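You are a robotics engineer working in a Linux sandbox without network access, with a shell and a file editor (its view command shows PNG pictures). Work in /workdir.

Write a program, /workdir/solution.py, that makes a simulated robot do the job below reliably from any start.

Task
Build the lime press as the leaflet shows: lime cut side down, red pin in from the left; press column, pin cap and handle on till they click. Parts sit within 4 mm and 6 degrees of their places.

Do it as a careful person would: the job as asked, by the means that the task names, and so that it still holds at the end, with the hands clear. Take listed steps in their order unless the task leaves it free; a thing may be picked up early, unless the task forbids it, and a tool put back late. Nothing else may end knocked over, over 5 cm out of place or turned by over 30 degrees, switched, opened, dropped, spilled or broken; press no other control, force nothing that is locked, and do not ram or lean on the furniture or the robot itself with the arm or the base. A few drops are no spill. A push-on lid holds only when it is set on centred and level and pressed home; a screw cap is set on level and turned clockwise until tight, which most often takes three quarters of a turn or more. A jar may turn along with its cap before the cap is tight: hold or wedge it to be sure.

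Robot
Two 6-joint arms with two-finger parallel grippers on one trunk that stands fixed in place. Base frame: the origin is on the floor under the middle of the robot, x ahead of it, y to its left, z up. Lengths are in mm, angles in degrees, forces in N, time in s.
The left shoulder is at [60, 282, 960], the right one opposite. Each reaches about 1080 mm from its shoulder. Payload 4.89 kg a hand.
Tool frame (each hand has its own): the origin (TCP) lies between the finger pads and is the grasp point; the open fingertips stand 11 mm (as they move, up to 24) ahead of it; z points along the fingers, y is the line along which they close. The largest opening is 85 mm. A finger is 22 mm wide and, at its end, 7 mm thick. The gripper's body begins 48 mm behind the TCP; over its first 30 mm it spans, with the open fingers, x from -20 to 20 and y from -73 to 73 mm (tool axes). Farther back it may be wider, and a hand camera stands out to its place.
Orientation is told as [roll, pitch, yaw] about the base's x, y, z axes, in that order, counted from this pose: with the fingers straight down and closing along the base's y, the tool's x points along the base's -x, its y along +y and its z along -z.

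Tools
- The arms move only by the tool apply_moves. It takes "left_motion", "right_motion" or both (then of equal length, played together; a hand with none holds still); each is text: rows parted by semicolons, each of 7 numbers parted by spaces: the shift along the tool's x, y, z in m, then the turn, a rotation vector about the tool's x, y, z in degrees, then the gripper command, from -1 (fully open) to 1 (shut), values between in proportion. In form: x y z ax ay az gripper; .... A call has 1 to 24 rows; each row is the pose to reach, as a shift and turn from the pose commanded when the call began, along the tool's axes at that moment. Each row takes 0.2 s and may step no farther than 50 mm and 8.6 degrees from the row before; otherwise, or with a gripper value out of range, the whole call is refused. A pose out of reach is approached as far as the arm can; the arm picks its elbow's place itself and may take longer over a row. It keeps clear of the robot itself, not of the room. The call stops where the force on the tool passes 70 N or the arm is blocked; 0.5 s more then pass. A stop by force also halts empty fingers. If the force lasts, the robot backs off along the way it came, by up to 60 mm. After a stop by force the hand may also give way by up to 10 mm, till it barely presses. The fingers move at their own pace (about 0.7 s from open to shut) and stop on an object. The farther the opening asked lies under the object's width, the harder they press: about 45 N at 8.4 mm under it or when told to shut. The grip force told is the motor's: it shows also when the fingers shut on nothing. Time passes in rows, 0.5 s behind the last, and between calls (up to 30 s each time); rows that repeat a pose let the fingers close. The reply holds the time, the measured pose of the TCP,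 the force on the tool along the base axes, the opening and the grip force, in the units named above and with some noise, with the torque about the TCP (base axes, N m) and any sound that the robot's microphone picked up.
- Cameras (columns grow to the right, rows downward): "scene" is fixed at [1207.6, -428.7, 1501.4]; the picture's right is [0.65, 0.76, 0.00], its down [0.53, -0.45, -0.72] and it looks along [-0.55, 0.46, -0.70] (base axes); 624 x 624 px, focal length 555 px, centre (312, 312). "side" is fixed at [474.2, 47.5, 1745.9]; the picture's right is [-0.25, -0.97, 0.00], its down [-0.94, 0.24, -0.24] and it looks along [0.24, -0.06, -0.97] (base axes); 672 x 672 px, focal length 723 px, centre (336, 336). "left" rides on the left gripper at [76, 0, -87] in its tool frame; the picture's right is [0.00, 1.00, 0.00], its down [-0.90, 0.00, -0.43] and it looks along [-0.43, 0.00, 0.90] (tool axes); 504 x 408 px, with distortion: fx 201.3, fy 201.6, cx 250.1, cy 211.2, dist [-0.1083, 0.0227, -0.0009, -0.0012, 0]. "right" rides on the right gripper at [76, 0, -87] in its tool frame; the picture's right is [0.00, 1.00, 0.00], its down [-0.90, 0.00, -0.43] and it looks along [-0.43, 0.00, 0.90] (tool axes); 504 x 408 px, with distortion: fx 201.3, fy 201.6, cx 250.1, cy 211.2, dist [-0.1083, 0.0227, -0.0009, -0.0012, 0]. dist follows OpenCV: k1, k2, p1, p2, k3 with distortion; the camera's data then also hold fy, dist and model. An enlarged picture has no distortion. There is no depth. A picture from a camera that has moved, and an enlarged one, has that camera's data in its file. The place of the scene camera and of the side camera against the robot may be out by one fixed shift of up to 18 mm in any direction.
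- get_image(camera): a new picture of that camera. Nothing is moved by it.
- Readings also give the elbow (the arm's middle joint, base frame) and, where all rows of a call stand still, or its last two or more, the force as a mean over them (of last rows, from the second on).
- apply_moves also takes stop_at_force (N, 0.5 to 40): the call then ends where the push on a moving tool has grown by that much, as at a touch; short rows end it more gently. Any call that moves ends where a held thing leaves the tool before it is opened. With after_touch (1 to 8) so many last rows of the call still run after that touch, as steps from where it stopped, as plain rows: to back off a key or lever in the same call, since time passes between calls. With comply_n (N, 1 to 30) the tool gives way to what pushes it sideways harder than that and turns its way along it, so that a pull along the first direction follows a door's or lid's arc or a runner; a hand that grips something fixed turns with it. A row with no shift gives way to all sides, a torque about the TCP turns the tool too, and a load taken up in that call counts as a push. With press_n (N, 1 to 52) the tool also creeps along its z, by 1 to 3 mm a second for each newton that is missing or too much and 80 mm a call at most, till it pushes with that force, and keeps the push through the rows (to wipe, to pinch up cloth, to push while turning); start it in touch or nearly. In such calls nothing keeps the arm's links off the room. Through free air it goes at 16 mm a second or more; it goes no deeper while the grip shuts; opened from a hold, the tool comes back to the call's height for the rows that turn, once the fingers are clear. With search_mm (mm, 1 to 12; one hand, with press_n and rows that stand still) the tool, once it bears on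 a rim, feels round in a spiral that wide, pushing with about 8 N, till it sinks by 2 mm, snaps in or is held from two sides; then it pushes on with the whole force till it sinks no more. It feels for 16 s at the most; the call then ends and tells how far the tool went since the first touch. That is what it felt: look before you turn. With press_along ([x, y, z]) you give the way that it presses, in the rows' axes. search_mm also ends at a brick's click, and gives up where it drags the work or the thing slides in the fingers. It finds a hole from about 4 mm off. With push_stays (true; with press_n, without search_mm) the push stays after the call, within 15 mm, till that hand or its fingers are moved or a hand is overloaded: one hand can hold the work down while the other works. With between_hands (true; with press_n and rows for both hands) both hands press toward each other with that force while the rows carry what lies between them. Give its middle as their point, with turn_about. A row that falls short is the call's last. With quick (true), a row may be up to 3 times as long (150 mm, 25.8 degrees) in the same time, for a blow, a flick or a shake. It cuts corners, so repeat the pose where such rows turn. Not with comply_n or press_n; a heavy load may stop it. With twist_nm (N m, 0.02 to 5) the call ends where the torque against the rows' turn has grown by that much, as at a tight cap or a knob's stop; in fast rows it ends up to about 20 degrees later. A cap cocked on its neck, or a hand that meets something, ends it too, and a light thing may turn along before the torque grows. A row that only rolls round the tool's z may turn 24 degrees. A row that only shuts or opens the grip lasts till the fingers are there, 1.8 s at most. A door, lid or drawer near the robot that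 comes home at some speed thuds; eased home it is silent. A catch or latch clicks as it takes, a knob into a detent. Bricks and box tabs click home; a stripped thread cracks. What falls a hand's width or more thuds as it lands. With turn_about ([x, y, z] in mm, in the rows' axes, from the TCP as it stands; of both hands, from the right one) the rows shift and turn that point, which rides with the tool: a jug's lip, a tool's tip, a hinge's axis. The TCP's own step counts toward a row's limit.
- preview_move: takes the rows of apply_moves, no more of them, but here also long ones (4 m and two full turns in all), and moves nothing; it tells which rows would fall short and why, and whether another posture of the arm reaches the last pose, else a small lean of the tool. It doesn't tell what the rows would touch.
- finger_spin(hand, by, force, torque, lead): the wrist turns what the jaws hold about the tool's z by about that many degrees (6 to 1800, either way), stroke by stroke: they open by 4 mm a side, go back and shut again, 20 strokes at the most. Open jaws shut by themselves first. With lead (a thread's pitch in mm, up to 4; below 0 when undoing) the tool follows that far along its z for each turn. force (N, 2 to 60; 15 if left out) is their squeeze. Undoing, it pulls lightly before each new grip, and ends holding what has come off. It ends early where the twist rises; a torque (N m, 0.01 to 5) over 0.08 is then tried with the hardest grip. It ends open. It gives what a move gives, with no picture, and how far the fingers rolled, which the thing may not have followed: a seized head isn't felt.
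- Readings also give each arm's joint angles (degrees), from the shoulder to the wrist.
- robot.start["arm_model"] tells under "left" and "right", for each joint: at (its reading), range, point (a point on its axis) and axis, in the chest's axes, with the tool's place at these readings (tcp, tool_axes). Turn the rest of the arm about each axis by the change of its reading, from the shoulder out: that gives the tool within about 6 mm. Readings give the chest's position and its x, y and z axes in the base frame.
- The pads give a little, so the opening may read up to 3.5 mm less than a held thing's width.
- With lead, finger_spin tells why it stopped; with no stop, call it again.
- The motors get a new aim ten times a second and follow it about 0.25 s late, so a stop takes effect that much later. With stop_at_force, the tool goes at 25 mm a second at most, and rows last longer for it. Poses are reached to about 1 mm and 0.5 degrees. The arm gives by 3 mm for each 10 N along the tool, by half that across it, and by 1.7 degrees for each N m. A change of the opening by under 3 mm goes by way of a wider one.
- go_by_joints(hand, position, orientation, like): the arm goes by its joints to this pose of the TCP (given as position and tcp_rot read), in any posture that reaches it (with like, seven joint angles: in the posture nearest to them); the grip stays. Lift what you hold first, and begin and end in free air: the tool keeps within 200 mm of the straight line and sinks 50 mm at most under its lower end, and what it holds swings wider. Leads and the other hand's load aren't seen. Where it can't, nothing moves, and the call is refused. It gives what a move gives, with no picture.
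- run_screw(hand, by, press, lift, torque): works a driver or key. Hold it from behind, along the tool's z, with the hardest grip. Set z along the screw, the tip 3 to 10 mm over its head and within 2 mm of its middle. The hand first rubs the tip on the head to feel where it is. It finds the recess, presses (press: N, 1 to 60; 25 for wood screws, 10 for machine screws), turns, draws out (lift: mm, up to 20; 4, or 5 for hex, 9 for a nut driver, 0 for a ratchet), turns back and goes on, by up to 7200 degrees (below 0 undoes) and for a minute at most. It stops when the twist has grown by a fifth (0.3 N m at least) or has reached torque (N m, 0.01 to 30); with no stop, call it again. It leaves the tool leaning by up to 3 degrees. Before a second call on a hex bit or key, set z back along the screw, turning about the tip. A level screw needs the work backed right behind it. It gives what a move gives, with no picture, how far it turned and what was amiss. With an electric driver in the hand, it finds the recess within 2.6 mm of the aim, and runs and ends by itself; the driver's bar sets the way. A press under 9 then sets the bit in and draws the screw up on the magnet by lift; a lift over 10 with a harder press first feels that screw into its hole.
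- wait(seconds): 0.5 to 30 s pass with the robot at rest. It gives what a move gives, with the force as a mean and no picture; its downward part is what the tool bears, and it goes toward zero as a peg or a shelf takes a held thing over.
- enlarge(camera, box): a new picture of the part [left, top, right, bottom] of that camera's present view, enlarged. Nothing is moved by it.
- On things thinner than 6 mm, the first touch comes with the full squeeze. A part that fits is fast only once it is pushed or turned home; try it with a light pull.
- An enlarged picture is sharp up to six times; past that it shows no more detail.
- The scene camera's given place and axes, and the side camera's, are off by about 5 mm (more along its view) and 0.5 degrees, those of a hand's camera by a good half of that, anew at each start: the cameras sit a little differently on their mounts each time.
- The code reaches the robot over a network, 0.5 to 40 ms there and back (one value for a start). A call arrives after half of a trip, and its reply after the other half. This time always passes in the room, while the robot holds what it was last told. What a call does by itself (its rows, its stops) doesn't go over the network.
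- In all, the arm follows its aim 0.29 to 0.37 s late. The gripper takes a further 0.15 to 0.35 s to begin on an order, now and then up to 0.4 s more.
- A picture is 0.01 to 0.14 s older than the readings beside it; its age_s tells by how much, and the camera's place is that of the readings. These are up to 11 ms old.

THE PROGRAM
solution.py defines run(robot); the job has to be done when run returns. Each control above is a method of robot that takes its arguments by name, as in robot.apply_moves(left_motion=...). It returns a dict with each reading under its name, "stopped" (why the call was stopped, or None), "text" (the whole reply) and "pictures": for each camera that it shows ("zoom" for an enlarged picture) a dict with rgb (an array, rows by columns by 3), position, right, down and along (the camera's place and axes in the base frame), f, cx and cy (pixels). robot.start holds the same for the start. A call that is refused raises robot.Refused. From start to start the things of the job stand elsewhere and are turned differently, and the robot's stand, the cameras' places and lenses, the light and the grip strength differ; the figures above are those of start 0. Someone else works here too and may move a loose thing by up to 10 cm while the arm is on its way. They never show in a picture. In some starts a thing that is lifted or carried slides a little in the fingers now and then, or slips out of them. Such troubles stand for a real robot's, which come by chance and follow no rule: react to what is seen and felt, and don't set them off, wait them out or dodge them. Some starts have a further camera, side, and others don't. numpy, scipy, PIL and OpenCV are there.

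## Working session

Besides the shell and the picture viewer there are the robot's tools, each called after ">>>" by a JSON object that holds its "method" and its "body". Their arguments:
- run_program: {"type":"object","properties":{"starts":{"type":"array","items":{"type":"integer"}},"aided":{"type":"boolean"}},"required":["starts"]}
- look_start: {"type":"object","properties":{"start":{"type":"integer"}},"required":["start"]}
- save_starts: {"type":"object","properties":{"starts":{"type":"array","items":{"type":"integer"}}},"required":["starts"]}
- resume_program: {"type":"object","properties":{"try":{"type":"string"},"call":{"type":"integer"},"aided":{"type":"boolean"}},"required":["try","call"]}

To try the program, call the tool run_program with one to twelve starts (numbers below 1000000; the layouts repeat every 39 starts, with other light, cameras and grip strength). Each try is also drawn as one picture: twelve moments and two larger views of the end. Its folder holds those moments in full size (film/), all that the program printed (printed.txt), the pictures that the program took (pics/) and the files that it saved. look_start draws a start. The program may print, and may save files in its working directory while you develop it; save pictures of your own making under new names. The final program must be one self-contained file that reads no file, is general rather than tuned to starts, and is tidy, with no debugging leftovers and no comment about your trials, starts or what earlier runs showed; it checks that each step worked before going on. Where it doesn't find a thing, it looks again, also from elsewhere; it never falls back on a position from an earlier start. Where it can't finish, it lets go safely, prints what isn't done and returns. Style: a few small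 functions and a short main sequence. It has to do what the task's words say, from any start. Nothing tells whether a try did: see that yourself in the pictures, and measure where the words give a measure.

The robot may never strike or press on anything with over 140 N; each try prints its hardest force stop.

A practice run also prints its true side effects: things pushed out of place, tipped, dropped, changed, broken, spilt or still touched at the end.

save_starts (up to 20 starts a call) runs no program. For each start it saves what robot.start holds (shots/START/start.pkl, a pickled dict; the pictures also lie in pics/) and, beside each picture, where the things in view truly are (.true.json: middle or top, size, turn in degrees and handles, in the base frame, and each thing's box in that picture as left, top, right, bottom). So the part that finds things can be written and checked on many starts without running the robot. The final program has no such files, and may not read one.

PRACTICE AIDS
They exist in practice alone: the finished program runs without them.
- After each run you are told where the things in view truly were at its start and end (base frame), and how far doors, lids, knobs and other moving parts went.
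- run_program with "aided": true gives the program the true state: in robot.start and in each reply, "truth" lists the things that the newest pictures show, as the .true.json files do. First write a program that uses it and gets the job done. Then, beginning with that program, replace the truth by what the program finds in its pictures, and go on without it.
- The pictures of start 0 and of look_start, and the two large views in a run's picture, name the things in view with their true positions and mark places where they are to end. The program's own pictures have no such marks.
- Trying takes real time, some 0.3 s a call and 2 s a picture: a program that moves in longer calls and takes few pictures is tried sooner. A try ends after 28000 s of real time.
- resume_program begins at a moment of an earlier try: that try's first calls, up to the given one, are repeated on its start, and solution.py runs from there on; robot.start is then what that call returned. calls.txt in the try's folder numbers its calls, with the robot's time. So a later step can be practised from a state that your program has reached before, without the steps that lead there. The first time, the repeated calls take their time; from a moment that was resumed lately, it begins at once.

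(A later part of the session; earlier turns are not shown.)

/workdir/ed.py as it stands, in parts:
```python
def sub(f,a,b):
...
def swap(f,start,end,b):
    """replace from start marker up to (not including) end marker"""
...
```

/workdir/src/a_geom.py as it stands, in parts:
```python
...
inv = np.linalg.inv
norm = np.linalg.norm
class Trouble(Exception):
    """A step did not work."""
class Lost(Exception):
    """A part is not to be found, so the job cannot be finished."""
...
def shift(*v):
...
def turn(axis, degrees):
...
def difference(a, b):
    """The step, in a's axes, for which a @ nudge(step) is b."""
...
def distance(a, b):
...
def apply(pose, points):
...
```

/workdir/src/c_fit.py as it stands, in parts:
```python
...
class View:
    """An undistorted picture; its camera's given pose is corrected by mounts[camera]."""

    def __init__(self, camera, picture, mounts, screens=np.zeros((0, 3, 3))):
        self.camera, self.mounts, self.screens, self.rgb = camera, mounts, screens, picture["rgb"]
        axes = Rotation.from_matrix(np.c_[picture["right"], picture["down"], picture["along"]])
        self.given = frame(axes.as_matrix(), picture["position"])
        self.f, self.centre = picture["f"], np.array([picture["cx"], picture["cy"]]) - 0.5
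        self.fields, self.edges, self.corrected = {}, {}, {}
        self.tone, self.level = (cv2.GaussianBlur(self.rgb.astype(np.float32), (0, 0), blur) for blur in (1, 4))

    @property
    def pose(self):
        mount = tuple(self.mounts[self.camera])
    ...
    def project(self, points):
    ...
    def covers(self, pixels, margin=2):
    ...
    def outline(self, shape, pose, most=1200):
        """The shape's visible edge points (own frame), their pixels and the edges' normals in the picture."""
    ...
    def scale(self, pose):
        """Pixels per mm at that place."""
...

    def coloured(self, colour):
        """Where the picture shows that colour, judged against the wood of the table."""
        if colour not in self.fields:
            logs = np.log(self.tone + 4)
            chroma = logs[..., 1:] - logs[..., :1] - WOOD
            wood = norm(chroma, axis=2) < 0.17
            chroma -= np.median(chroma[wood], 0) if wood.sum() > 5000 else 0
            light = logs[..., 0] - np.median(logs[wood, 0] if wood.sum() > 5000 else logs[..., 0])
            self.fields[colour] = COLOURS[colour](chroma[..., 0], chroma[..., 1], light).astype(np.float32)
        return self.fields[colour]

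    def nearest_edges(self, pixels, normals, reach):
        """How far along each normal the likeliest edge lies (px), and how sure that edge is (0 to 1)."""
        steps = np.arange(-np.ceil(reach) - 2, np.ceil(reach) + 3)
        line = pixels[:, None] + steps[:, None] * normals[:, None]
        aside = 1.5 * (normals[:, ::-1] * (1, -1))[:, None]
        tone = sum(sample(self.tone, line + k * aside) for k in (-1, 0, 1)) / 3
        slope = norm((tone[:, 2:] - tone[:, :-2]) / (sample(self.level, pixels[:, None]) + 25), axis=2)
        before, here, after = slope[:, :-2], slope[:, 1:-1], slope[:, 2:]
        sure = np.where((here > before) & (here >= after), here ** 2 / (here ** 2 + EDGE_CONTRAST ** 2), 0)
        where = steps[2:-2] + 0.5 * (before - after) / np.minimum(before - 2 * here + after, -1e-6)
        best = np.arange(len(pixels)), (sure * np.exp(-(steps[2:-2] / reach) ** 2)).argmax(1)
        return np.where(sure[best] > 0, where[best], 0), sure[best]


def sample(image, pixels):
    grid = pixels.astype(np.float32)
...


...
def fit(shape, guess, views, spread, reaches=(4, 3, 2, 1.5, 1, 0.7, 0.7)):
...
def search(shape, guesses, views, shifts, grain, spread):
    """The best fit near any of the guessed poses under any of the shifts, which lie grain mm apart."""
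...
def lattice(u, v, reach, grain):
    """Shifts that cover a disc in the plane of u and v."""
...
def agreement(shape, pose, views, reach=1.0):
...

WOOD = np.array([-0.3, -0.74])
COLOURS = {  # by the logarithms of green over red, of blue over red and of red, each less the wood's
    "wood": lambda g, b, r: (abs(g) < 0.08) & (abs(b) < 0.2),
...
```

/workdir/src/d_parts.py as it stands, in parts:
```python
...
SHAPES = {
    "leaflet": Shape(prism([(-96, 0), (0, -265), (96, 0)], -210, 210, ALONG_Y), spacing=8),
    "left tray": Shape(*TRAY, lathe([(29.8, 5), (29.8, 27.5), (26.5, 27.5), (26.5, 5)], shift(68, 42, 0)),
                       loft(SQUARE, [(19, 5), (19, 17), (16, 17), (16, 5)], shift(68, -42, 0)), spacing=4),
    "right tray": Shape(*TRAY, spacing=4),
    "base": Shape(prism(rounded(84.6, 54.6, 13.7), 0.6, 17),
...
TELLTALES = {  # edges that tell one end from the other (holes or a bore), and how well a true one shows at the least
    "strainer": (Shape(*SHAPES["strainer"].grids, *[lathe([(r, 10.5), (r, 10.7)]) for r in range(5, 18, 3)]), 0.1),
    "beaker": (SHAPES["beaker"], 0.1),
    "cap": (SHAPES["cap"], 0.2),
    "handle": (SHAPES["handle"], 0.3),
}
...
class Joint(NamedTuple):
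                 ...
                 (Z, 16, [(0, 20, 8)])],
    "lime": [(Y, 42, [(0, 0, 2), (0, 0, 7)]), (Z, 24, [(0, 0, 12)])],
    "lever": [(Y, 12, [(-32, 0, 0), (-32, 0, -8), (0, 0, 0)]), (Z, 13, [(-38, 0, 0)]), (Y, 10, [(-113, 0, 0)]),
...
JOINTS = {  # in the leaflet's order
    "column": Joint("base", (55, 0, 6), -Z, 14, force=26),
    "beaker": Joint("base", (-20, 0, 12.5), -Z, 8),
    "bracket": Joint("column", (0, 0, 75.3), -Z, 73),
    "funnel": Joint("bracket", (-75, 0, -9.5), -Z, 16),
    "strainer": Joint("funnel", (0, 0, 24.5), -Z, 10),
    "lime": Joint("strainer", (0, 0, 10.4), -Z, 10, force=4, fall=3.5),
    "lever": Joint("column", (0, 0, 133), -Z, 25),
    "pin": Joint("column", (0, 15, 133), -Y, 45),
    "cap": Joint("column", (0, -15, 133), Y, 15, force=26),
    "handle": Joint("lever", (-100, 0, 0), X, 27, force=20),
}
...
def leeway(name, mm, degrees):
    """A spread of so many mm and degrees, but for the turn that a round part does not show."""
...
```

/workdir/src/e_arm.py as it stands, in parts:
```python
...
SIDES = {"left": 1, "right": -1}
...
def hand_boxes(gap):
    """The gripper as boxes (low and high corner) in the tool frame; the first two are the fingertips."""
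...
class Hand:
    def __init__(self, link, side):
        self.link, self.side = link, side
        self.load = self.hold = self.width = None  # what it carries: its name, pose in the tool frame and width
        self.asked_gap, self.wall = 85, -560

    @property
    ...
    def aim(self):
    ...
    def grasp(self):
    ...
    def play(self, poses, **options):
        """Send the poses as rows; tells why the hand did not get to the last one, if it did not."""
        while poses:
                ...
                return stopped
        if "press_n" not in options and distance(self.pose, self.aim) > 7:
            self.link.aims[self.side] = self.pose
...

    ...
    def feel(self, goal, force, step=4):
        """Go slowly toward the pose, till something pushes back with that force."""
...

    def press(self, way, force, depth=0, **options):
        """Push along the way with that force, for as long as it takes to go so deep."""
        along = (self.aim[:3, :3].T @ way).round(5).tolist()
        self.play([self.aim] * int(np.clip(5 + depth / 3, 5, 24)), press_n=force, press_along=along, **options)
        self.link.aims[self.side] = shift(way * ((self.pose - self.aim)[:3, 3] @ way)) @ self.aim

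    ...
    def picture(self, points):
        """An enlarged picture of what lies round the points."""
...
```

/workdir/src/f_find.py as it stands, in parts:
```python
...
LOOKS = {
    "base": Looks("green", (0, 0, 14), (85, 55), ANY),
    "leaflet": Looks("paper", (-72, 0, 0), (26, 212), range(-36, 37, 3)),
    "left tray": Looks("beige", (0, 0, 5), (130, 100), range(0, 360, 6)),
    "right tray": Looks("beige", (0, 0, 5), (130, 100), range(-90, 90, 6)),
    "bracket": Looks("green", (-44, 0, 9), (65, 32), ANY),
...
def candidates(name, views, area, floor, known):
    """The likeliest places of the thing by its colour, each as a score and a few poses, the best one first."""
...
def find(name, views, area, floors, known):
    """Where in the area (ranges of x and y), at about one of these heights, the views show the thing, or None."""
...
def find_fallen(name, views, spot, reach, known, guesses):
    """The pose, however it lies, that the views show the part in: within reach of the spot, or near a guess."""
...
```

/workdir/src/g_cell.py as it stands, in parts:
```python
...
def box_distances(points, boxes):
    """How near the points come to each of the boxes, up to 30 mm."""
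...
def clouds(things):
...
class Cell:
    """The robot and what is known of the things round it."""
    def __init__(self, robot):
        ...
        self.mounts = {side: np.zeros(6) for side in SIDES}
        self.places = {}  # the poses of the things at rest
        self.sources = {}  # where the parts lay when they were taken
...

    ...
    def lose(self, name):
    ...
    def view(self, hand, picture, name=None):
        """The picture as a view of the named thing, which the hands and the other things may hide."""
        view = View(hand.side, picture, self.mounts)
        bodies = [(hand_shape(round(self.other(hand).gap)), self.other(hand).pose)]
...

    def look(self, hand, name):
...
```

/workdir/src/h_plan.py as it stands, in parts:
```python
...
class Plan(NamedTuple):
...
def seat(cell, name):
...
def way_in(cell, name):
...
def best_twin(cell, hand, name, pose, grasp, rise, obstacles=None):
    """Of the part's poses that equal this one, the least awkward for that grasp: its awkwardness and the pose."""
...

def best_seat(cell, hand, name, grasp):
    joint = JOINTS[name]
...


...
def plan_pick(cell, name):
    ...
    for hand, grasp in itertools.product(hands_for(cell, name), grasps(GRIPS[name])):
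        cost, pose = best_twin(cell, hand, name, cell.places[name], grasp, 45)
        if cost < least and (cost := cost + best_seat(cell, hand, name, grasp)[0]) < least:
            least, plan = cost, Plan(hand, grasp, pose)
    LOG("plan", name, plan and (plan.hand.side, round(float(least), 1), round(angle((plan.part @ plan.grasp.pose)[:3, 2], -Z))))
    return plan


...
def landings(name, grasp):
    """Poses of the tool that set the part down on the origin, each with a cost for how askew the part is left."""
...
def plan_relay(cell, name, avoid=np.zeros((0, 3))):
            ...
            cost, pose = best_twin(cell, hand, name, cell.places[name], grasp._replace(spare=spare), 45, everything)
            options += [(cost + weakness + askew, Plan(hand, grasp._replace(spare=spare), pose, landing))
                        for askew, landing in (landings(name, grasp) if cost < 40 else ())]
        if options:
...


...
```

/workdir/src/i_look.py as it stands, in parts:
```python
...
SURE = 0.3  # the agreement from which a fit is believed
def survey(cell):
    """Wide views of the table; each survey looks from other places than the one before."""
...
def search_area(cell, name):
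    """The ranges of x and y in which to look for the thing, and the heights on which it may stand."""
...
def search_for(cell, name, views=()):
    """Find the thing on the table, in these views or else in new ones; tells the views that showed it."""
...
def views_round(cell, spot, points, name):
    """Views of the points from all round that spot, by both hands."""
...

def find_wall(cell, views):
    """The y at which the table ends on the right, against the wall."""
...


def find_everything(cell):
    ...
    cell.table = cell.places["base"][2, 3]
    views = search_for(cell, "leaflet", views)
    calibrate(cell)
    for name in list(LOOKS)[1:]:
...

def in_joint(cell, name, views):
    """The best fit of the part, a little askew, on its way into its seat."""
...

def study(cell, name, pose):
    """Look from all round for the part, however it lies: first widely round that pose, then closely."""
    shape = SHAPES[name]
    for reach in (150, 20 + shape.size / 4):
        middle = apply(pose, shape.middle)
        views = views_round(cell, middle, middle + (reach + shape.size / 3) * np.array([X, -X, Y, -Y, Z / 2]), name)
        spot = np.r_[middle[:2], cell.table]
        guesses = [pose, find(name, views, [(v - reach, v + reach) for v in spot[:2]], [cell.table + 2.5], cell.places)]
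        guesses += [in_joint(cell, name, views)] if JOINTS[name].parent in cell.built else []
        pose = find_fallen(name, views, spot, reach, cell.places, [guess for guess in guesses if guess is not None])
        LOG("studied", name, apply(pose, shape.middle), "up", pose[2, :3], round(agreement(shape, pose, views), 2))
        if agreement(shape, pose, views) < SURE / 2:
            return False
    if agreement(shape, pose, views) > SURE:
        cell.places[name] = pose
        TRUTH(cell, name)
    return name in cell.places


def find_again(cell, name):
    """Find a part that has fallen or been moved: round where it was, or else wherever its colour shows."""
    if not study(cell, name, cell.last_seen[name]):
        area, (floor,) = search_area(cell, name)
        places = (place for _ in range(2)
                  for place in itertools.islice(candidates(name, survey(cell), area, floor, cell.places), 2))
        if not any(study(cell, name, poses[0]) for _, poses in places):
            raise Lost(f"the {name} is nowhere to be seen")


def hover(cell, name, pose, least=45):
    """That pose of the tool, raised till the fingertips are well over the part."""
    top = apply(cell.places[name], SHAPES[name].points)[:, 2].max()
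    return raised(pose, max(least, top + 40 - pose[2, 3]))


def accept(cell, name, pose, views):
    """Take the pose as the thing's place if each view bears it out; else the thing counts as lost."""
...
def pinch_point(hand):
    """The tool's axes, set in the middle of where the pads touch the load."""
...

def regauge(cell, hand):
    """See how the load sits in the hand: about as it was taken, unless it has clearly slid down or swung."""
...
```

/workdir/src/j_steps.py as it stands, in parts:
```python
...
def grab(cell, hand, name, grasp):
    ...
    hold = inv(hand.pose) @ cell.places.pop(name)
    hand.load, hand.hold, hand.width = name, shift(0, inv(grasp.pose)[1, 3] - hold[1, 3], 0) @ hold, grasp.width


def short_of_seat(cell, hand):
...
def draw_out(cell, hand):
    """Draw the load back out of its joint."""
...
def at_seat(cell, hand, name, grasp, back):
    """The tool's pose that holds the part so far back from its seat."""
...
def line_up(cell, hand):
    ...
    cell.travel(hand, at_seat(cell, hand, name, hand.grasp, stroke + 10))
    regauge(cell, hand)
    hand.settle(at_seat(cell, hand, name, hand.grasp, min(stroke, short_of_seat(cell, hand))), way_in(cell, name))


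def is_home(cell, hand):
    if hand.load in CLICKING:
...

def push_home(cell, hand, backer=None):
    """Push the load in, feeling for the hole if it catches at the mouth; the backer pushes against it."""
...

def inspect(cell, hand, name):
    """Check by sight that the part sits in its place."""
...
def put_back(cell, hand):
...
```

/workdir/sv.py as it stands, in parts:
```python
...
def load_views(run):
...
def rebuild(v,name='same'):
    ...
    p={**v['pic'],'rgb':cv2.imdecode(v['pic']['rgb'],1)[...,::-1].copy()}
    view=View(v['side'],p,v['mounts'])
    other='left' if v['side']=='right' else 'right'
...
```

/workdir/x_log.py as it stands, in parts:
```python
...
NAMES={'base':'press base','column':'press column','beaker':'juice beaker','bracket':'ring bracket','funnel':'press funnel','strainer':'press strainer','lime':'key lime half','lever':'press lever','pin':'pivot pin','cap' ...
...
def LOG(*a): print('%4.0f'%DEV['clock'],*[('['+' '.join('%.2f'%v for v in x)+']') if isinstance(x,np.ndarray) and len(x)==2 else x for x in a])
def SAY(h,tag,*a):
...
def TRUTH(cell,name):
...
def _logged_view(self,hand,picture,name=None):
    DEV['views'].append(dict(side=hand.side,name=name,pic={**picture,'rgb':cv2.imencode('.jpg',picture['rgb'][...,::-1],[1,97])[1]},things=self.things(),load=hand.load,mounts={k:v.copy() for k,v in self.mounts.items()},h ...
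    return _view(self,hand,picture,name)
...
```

```bash
cd /workdir && cat > /tmp/p.py <<'E'
from ed import *
# 1 white balance
sub('c_fit.py','''    """An undistorted picture; its camera's given pose is corrected by mounts[camera]."""

    def __init__(self, camera, picture, mounts, screens=np.zeros((0, 3, 3))):
        self.camera, self.mounts, self.screens, self.rgb = camera, mounts, screens, picture["rgb"]
''','''    """An undistorted picture; mounts[camera] corrects its camera's given pose, and woods[camera] its colours."""

    def __init__(self, camera, picture, mounts, woods):
        self.camera, self.mounts, self.woods, self.rgb = camera, mounts, woods, picture["rgb"]
        self.screens = np.zeros((0, 3, 3))
''')
swap('c_fit.py','    def coloured(self, colour):','    def nearest_edges(','''    def tints(self):
        """The logarithms of green over red, of blue over red and of red."""
        logs = np.log(self.tone + 4)
        return np.dstack([logs[..., 1:] - logs[..., :1], logs[..., 0]])

    def coloured(self, colour):
        """Where the picture shows that colour, judged against the wood of the table."""
        key = colour, *self.woods[self.camera]
        if key not in self.fields:
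            tints = self.tints() - (*self.woods[self.camera], 0)
            wood = tints[norm(tints[..., :2], axis=2) < 0.12]
            tints -= np.median(wood, 0) if len(wood) > 5000 else (0, 0, np.median(tints[..., 2]))
            self.fields[key] = COLOURS[colour](*np.moveaxis(tints, 2, 0)).astype(np.float32)
        return self.fields[key]

''')
sub('c_fit.py','''WOOD = np.array([-0.3, -0.74])
COLOURS = {  # by the logarithms of green over red, of blue over red and of red, each less the wood's''','''WOOD = (-0.3, -0.76)
COLOURS = {  # by a view's tints, each less the wood's''')
sub('g_cell.py','''        self.places = {}  #''','''        self.woods = {side: WOOD for side in SIDES}
        self.places = {}  #''')
sub('g_cell.py','View(hand.side, picture, self.mounts)','View(hand.side, picture, self.mounts, self.woods)')
sub('i_look.py','''def find_wall(cell, views):''','''def learn_wood(cell, views):
    """See what colour each camera gives the wood, where the table is bare beyond the trays."""
    for side, sign in SIDES.items():
        ground = cell.places["base"][:3, 3] + (50, 400 * sign, 0) + lattice(X, Y, 80, 10)[None]
        tints = [sample(v.tints(), v.project(ground))[v.covers(v.project(ground))] for v in views if v.camera == side]
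        cell.woods[side] = tuple(np.median(np.vstack(tints), 0)[:2])
    LOG("wood", np.array(list(cell.woods.values())).ravel().round(2).tolist())


def find_wall(cell, views):''')
sub('i_look.py','''    views = search_for(cell, "leaflet", views)
''','''    learn_wood(cell, views)
    views = search_for(cell, "leaflet", views)
''')
# 2 lookalikes, 8 study
swap('i_look.py','def study(cell, name, pose):','def hover(','''def study(cell, name, pose):
    """Look from all round for the part, however it lies: widely round that pose, and closely if doubt remains."""
    shape = SHAPES[name]
    for reach in (150, 20 + shape.size / 4):
        middle = apply(pose, shape.middle)
        views = views_round(cell, middle, middle + (reach + shape.size / 3) * np.array([X, -X, Y, -Y, Z / 2]), name)
        spot = np.r_[middle[:2], cell.table]
        guesses = [pose, find(name, views, [(v - reach, v + reach) for v in spot[:2]], [cell.table + 2.5], cell.places)]
        guesses += [in_joint(cell, name, views)] if JOINTS[name].parent in cell.built else []
        pose = find_fallen(name, views, spot, reach, cell.places, [guess for guess in guesses if guess is not None])
        support = agreement(shape, pose, views)
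        LOG("studied", name, apply(pose, shape.middle), "up", pose[2, :3], round(support, 2))
        if support < SURE / 2 or support > 1.5 * SURE and name not in (*TELLTALES, "lime"):
            break
    if support > SURE:
        cell.places[name] = pose
        TRUTH(cell, name)
    return support > SURE


def find_again(cell, name):
    """Find a part that has fallen or been moved: round where it was, or else wherever its colour shows."""
    if study(cell, name, cell.last_seen[name]):
        return
    area, (floor,) = search_area(cell, name)
    for _ in range(2):
        for _, poses in itertools.islice(candidates(name, survey(cell), area, floor, cell.places), 2):
            if study(cell, name, poses[0]):
                return
        for other in JOINTS.keys() & cell.places.keys() - set(cell.built):
            if LOOKS[other].colour == LOOKS[name].colour:  # the one may have been taken for the other
                cell.lose(other)
    raise Lost(f"the {name} is nowhere to be seen")


''')
# 7 tolerance, press aside
sub('e_arm.py','distance(self.pose, self.aim) > 7:','distance(self.pose, self.aim) > 12:')
sub('e_arm.py','''    def press(self, way, force, depth=0, **options):
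        """Push along the way with that force, for as long as it takes to go so deep."""
        along = (self.aim[:3, :3].T @ way).round(5).tolist()
        self.play([self.aim] * int(np.clip(5 + depth / 3, 5, 24)), press_n=force, press_along=along, **options)
''','''    def press(self, way, force, depth=0, aside=(0, 0, 0), **options):
        """Push along the way with that force, for as long as it takes to go so deep."""
        along, rows = (self.aim[:3, :3].T @ way).round(5).tolist(), int(np.clip(5 + depth / 3, 5, 24))
        self.play([shift(aside) @ self.aim] * rows, press_n=force, press_along=along, **options)
''')
sub('e_arm.py','''        self.load = self.hold = self.width = None  # what it carries: its name, pose in the tool frame and width
''','''        self.load = self.hold = self.width = None  # what it carries: its name, pose in the tool frame and width
        self.imprint = None  # how the load looked when it was taken
''')
# 3 push_home
sub('d_parts.py','''"funnel": Joint("bracket", (-75, 0, -9.5), -Z, 16),
    "strainer": Joint("funnel", (0, 0, 24.5), -Z, 10),''','''"funnel": Joint("bracket", (-75, 0, -9.5), -Z, 16, force=4),
    "strainer": Joint("funnel", (0, 0, 24.5), -Z, 10, force=4),''')
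sub('d_parts.py','(0, 15, 133), -Y, 45)','(0, 15, 133), -Y, 45, force=6)')
sub('d_parts.py','X, 27, force=20)','X, 27)')
sub('d_parts.py','(0, 0, 133), -Z, 25)','(0, 0, 133), -Z, 25, force=6)')
sub('d_parts.py','''[(0, 0, 2), (0, 0, 7)]), (Z, 24''','''[(0, 0, 2), (0, 0, 7)]), (Y, 40, [(0, 0, 13)]), (Z, 24''')
swap('j_steps.py','def push_home(cell, hand, backer=None):','def inspect(','''def feel_round(cell, hand):
    """Under a light push, slide the load round its joint's mouth in a spiral till it sinks."""
    way, start = way_in(cell, hand.load), short_of_seat(cell, hand)
    turns = 3.5 * np.sqrt(np.arange(40))
    spiral = 0.16 * turns[:, None] * np.c_[np.cos(turns), np.sin(turns)] @ np.linalg.svd([way])[2][1:]
    for step in np.diff(spiral, axis=0):
        if start - short_of_seat(cell, hand) < 1.5:
            hand.press(way, 3, aside=step)
            SAY(hand, "round", np.round(inv(seat(cell, hand.load)) @ hand.pose @ hand.hold, 1)[:3, 3])


def push_home(cell, hand, backer=None):
    """Push the load in, no harder than it takes; the backer pushes against it."""
    name, joint, way = hand.load, JOINTS[hand.load], way_in(cell, hand.load)
    short = functools.partial(short_of_seat, cell, hand)

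    def press(force):
        if backer:
            backer.press(-way, max(2, force - 2), push_stays=True)
        hand.press(way, force, short())
        SAY(hand, f"press {force}", np.round(inv(seat(cell, name)) @ hand.pose @ hand.hold, 1)[:3, 3])

    hand.feel(shift((short() + 2) * way) @ hand.aim, 4, step=1.5)
    SAY(hand, "feel", np.round(inv(seat(cell, name)) @ hand.pose @ hand.hold, 1)[:3, 3])
    for force in sorted({min(force, joint.force) for force in (4, 8, 14, 20, 26)}):
        while not is_home(cell, hand) and -4 < (before := short()) < (np.inf if force <= 8 else 5):
            press(force)
            if force == 4 and short() > max(before - 1, 3 + joint.fall, joint.stroke - 7):
                feel_round(cell, hand)
            elif before - short() < max(1, before / 6):
                break
            if before - short() < 1:
                break
    for force in (10, 2) if backer else (2,):
        press(force)
    if not is_home(cell, hand):
        draw_out(cell, hand)
        raise Trouble(f"the {name} did not go home")


''')
# 4, 6 shut fingers
sub('h_plan.py','''def best_seat(cell, hand, name, grasp):''','''def fouls_press(cell, tool, width):
    """Whether the fingers, shut to that width in that pose of the tool, would touch what has been built."""
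    built = np.vstack(clouds({name: cell.places[name] for name in cell.built}))
    return box_distances(apply(inv(tool), built), hand_boxes(width)[:4]).min() <= 0


def best_seat(cell, hand, name, grasp):''')
sub('h_plan.py','''        cost, pose = best_twin(cell, hand, name, cell.places[name], grasp, 45)
        if cost < least and (cost := cost + best_seat(cell, hand, name, grasp)[0]) < least:
            least, plan = cost, Plan(hand, grasp, pose)''','''        cost, pose = best_twin(cell, hand, name, cell.places[name], grasp, 45)
        if cost < least and not fouls_press(cell, pose @ grasp.pose, grasp.width):
            if (cost := cost + best_seat(cell, hand, name, grasp)[0]) < least:
                least, plan = cost, Plan(hand, grasp, pose)''')
sub('h_plan.py','''            options += [(cost + weakness + askew, Plan(hand, grasp._replace(spare=spare), pose, landing))
                        for askew, landing in (landings(name, grasp) if cost < 40 else ())]''','''            if cost < 40 and not fouls_press(cell, pose @ grasp.pose, grasp.width):
                options += [(cost + weakness + askew, Plan(hand, grasp._replace(spare=spare), pose, landing))
                            for askew, landing in landings(name, grasp)]''')
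sub('j_steps.py','''    regauge(cell, hand)
''','''    regauge(cell, hand)
    if fouls_press(cell, at_seat(cell, hand, name, hand.grasp, JOINTS[name].fall + 2), hand.gap):
        put_back(cell, hand)
        raise Trouble(f"the {name} has slid too far into the hand")
''')
# 5 imprint
sub('c_fit.py','''def sample(image, pixels):''','''class Imprint:
    """A shape's edges just where one view shows them; later views from the same side tell how it has moved since."""

    def __init__(self, shape, pose, view):
        points, pixels, normals = view.outline(shape, pose)
        miss, sure = view.nearest_edges(pixels, normals, view.scale(pose))
        to_camera = inv(view.pose) @ pose
        offsets = normals * miss[:, None] * apply(to_camera, points)[:, 2:] / view.f
        self.points = (points + offsets @ to_camera[:2, :3])[sure > 0.3]
        self.tangents = (normals[:, ::-1] * (1, -1) @ to_camera[:2, :3])[sure > 0.3]

    def edges(self, eye, screens, most):
        return self.points, self.tangents


def sample(image, pixels):''')
swap('i_look.py','def regauge(cell, hand):',None,'''def gauge(cell, hand):
    """See how the load sits in the hand that has just taken it."""
    shape, tool, views = SHAPES[hand.load], hand.pose, [cell.look(hand, hand.load)]
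    shifts = lattice(tool[:3, 0], tool[:3, 1], 1.5, 0.5)
    held = search(shape, [tool @ hand.hold], views, shifts, 1, leeway(hand.load, 0.7, 0.5))
    LOG("  gauged", hand.load, difference(tool, held @ inv(hand.hold)), round(agreement(shape, held, views), 2))
    hand.hold, hand.imprint = inv(tool) @ held, Imprint(shape, held, views[0])


def regauge(cell, hand):
    """See whether the load has slid or swung in the hand since."""
    name, shape, pads = hand.load, hand.imprint, pinch_point(hand)
    views, held = [cell.look(hand, name)], hand.pose @ hand.hold
    kept = fit(shape, held, views, leeway(name, 0.5, 0.5), (1.5, 1, 0.7, 0.7))
    swing = name != "lime"  # whose outline does not show a tilt
    swung = [pads @ turn(Y, a) @ inv(pads) @ held for a in range(-24 * swing, 24 * swing + 1, 3)]
    slid = search(shape, swung, views, np.outer(np.arange(-40, 11), Z), 1.5, leeway(name, 1, 2 * swing))
    support = [agreement(shape, pose, views) for pose in (kept, slid)]
    LOG("  held", name, *[difference(pads, pose @ inv(held) @ pads) for pose in (kept, slid)], np.round(support, 2))
    if max(support) < 0.8 * SURE:
        raise Trouble(f"the {name} is not seen in the hand")
    hand.hold = inv(hand.pose) @ (slid if support[1] > support[0] + 0.06 else kept)
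''')
sub('j_steps.py','''hold[1, 3], 0) @ hold, grasp.width
''','''hold[1, 3], 0) @ hold, grasp.width
    gauge(cell, hand)
''')
sub('/workdir/sv.py',"View(v['side'],p,v['mounts'])","View(v['side'],p,v['mounts'],v.get('woods',{s:WOOD for s in SIDES}))")
sub('/workdir/x_log.py',"load=hand.load,","load=hand.load,woods=dict(self.woods),")
E
python3 - < /tmp/p.py && python3 mk.py && grep -n "View(" *.py | grep -v "^solution\|^sv.py" | cut -c1-140
cat > tf.py <<'E'
"""offline test of the survey finder on logged views"""
from sv import *
import dev,glob,sys,time
from t9 import R
dev.LOG=lambda *a:None
dev.TRUTH=lambda *a:None
def test(run):
    V=load_views(run); T={}
    for v in V[:30]: T={**v['truth'],**T}
    c=Cell(R); views=[rebuild(v) for v in V[:12]]
    for w in views: w.mounts=c.mounts; w.woods=c.woods
    scores={}
    def log(*a):
        if a[0]=='find': scores[a[1]]=sorted([s for s,_ in a[2]],reverse=True)[:2]
    dev.LOG=log
    c.places['base']=find('base',views,*search_area(c,'base'),c.places); c.table=c.places['base'][2,3]
    learn_wood(c,views)
    late=V[25]; c.mounts.update(late['mounts']); c.places['base']=late['things']['base']; c.table=c.places['base'][2,3]
    c.places['base']=find('base',views,*search_area(c,'base'),{}) if 0 else c.places['base']
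    out='%-12s'%run
    for n in list(LOOKS)[1:]:
        p=find(n,views,*search_area(c,n),c.places)
        if p is None: out+=f' {n.upper()} NONE{scores.get(n)}'; continue
        c.places[n]=p; t=T.get(NAMES[n])
        e=norm(apply(p,SHAPES[n].middle)-t['centre']) if t else -1
        if n!='leaflet': out+=f" {n[:3]} {scores[n][0]:.2f}"+(f"/{scores[n][1]:.2f}" if len(scores[n])>1 and scores[n][1]>0.1 else '')+(f' ERR{e:.0f}' if e>12 else '')
    return out
if __name__=='__main__':
    from multiprocessing import Pool
    for o in Pool(2).imap(test,sys.argv[1:]): print(o,flush=True)
E
time python3 tf.py $(cd runs; ls -d 041_* 038_* 034_start22 033_start7 033_start1)
```

```text
m1.py:5:V=lambda c,f,l:[View(c,pic(f%i),mounts) for i in l]
m5.py:11:        vs=[View(h,p,mounts) for k,hh,p in log if k=='base' and hh==h]
m6.py:38:V={n:[View(l[0],l[3],mounts) for l in log if l[1][0]==n] for n in dims}
t3.py:10:    v=View(side,pc,mounts,Lab.screens(None,h,P,n)); t=time.time()
t5.py:7:        print(i,side,names,show(pose)); f='v/tmp%d.png'%i; v=View(side,p,mounts); draw(v,[(SHAPES[names[0]],P[names[0]])],k=1).save(
t6.py:5:    log,T=survey(path); P=from_truth(T); V=[View(s,p,{'left':np.zeros(6),'right':np.zeros(6)}) for s,t,p,_ in log[:8]]
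t7.py:5:    HS=Shape(*[box(*c.T) for c in hand_boxes(85)[:6]],spacing=50).triangles; V=[View(s,p,M,apply(q,HS)) for s,t,p,q in log[:8]]; K={
t8.py:8:        V=[(t,View(s,p,M,apply(q,HS))) for s,t,p,q in log if t in tags]
ta.py:6:    V=[View(k,p,M) for k,p in S['pictures'].items() if k in('scene','side')]
x_exp.py:24:        pic,P=s.view(h,[name]); v=View(h.side,pic,s.mounts,s.screens(h,P,name))
x_exp.py:39:            pic,P=s.view(h,['base']); views.append(View(h.side,pic,s.mounts,s.screens(h,P,'base')))
x_exp.py:86:    v=View(h.side,pic,s.mounts,s.screens(h,P,n)); p=fit(SHAPES[n],P[n],[v],np.array([1.5,1.5,1.5,1,1,1.]),(2,1.5,1,.7,.7)); prin
x_exp.py:87:    pic,P=s.view(h,[target]); v=View(h.side,pic,s.mounts,s.screens(h,P,target)); q=fit(SHAPES[target],P[target],[v],np.array([1.
x_exp.py:125:    pic,P=s.view(h,[n]); p=inhand(s,h,View(h.side,pic,s.mounts,s.screens(h,P,n)),n,g); s.held[h.side]=n,inv(h.pose)@p
x_exp.py:126:    pic,P=s.view(h,[target]); v=View(h.side,pic,s.mounts,s.screens(h,P,target)); q=fit(SHAPES[target],P[target],[v],np.array([1
033_start1   lef 0.39 rig 0.41 bra 0.45 lev 0.49 lim 0.64 fun 0.35 pin 0.40 han 0.51 bea 0.49/0.21 str 0.46 col 0.30 cap 0.39
033_start7   lef 0.44 rig 0.43 bra 0.44 lev 0.43 lim 0.58 fun 0.47 pin 0.37 han 0.41 bea 0.33/0.20 str 0.36 col 0.34 cap 0.35
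034_start22  lef 0.40 rig 0.34 bra 0.36 lev 0.37 lim 0.46 fun 0.37 pin 0.28 han 0.38/0.11 bea 0.35/0.17 str 0.35 col 0.30 cap 0.28
038_start0   lef 0.34 rig 0.36 bra 0.42 lev 0.36 lim 0.45 fun 0.41 pin 0.35 han 0.46 bea 0.38/0.12 str 0.36/0.11 col 0.38 cap 0.28
038_start11  lef 0.42 rig 0.44 bra 0.41 lev 0.42/0.19 lim 0.49/0.23 fun 0.40 pin 0.37 han 0.44 bea 0.32 str 0.37 col 0.30 cap 0.24
038_start15  lef 0.44 rig 0.47 bra 0.41 lev 0.43 lim 0.60 fun 0.51 pin 0.37 han 0.46 bea 0.48 str 0.38/0.12 col 0.31 cap 0.31/0.15
038_start18  lef 0.40 rig 0.41 bra 0.39 lev 0.39 lim 0.49 fun 0.38 pin 0.36 han 0.43 bea 0.41/0.18 str 0.45 col 0.32/0.14 cap 0.33multiprocessing.pool.RemoteTraceback: 
"""
Traceback (most recent call last):
  File "/workdir/tf.py", line 18, in test
    late=V[25]; c.mounts.update(late['mounts']); c.places['base']=late['things']['base']; c.table=c.places['base'][2,3]
                                                                  ~~~~~~~~~~~~~~^^^^^^^^
KeyError: 'base'
"""

The above exception was the direct cause of the following exception:

Traceback (most recent call last):
  File "/workdir/tf.py", line 30, in <module>
    for o in Pool(2).imap(test,sys.argv[1:]): print(o,flush=True)
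             ~~~~~~~~~~~~^^^^^^^^^^^^^^^^^^^
KeyError: 'base'

real	2m47.388s
user	4m29.230s
sys	0m2.480s
```

```bash
cd /workdir && ls && wc -l src/*.py && cat mk.py && cat tf.py
```

```text
ba38.pkl
dev.py
e1.py
e10.py
e11.py
e12.py
e13.py
e14.py
e16.py
e17.py
e2.py
e3.py
e4.py
e5.py
e6.py
e6a.py
e7.py
e8.py
e9.py
ed.py
fs.py
ft.py
fv.py
hv.py
jv.py
m1.py
m2.py
m3.py
m4.py
m5.py
m6.py
mk.py
mk.sh
mont.py
mounts0.pkl
old
pics
runs
s38.pkl
shots
solution.py
src
start0
sv.py
t1.py
t10.py
t11.py
t12.py
t13.py
t2.py
t3.py
t4.py
t5.py
t6.py
t7.py
t8.py
t9.py
ta.py
tf.py
tr.py
tv.py
v
x_aid.py
x_drop.py
x_exp.py
x_lib.py
x_log.py
   82 src/a_geom.py
  102 src/b_shape.py
  208 src/c_fit.py
  125 src/d_parts.py
  217 src/e_arm.py
  194 src/f_find.py
  117 src/g_cell.py
  232 src/h_plan.py
  237 src/i_look.py
  337 src/j_steps.py
 1851 total
import sys,glob,re
src=''.join(open(f).read() for f in sorted(glob.glob('src/*.py')))
if 'final' in sys.argv: src=''.join(l for l in src.splitlines(True) if not re.match(r'\s*(LOG|SAY|TRUTH)\(',l))
else: src+=open('x_log.py').read()+''.join(open(a).read() for a in sys.argv[1:])
open('solution.py','w').write(src)
"""offline test of the survey finder on logged views"""
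from sv import *
import dev,glob,sys,time
from t9 import R
dev.LOG=lambda *a:None
dev.TRUTH=lambda *a:None
def test(run):
    V=load_views(run); T={}
    for v in V[:30]: T={**v['truth'],**T}
    c=Cell(R); views=[rebuild(v) for v in V[:12]]
    for w in views: w.mounts=c.mounts; w.woods=c.woods
    scores={}
    def log(*a):
        if a[0]=='find': scores[a[1]]=sorted([s for s,_ in a[2]],reverse=True)[:2]
    dev.LOG=log
    c.places['base']=find('base',views,*search_area(c,'base'),c.places); c.table=c.places['base'][2,3]
    learn_wood(c,views)
    late=V[25]; c.mounts.update(late['mounts']); c.places['base']=late['things']['base']; c.table=c.places['base'][2,3]
    c.places['base']=find('base',views,*search_area(c,'base'),{}) if 0 else c.places['base']
    out='%-12s'%run
    for n in list(LOOKS)[1:]:
        p=find(n,views,*search_area(c,n),c.places)
        if p is None: out+=f' {n.upper()} NONE{scores.get(n)}'; continue
        c.places[n]=p; t=T.get(NAMES[n])
        e=norm(apply(p,SHAPES[n].middle)-t['centre']) if t else -1
        if n!='leaflet': out+=f" {n[:3]} {scores[n][0]:.2f}"+(f"/{scores[n][1]:.2f}" if len(scores[n])>1 and scores[n][1]>0.1 else '')+(f' ERR{e:.0f}' if e>12 else '')
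    return out
if __name__=='__main__':
    from multiprocessing import Pool
    for o in Pool(2).imap(test,sys.argv[1:]): print(o,flush=True)
```

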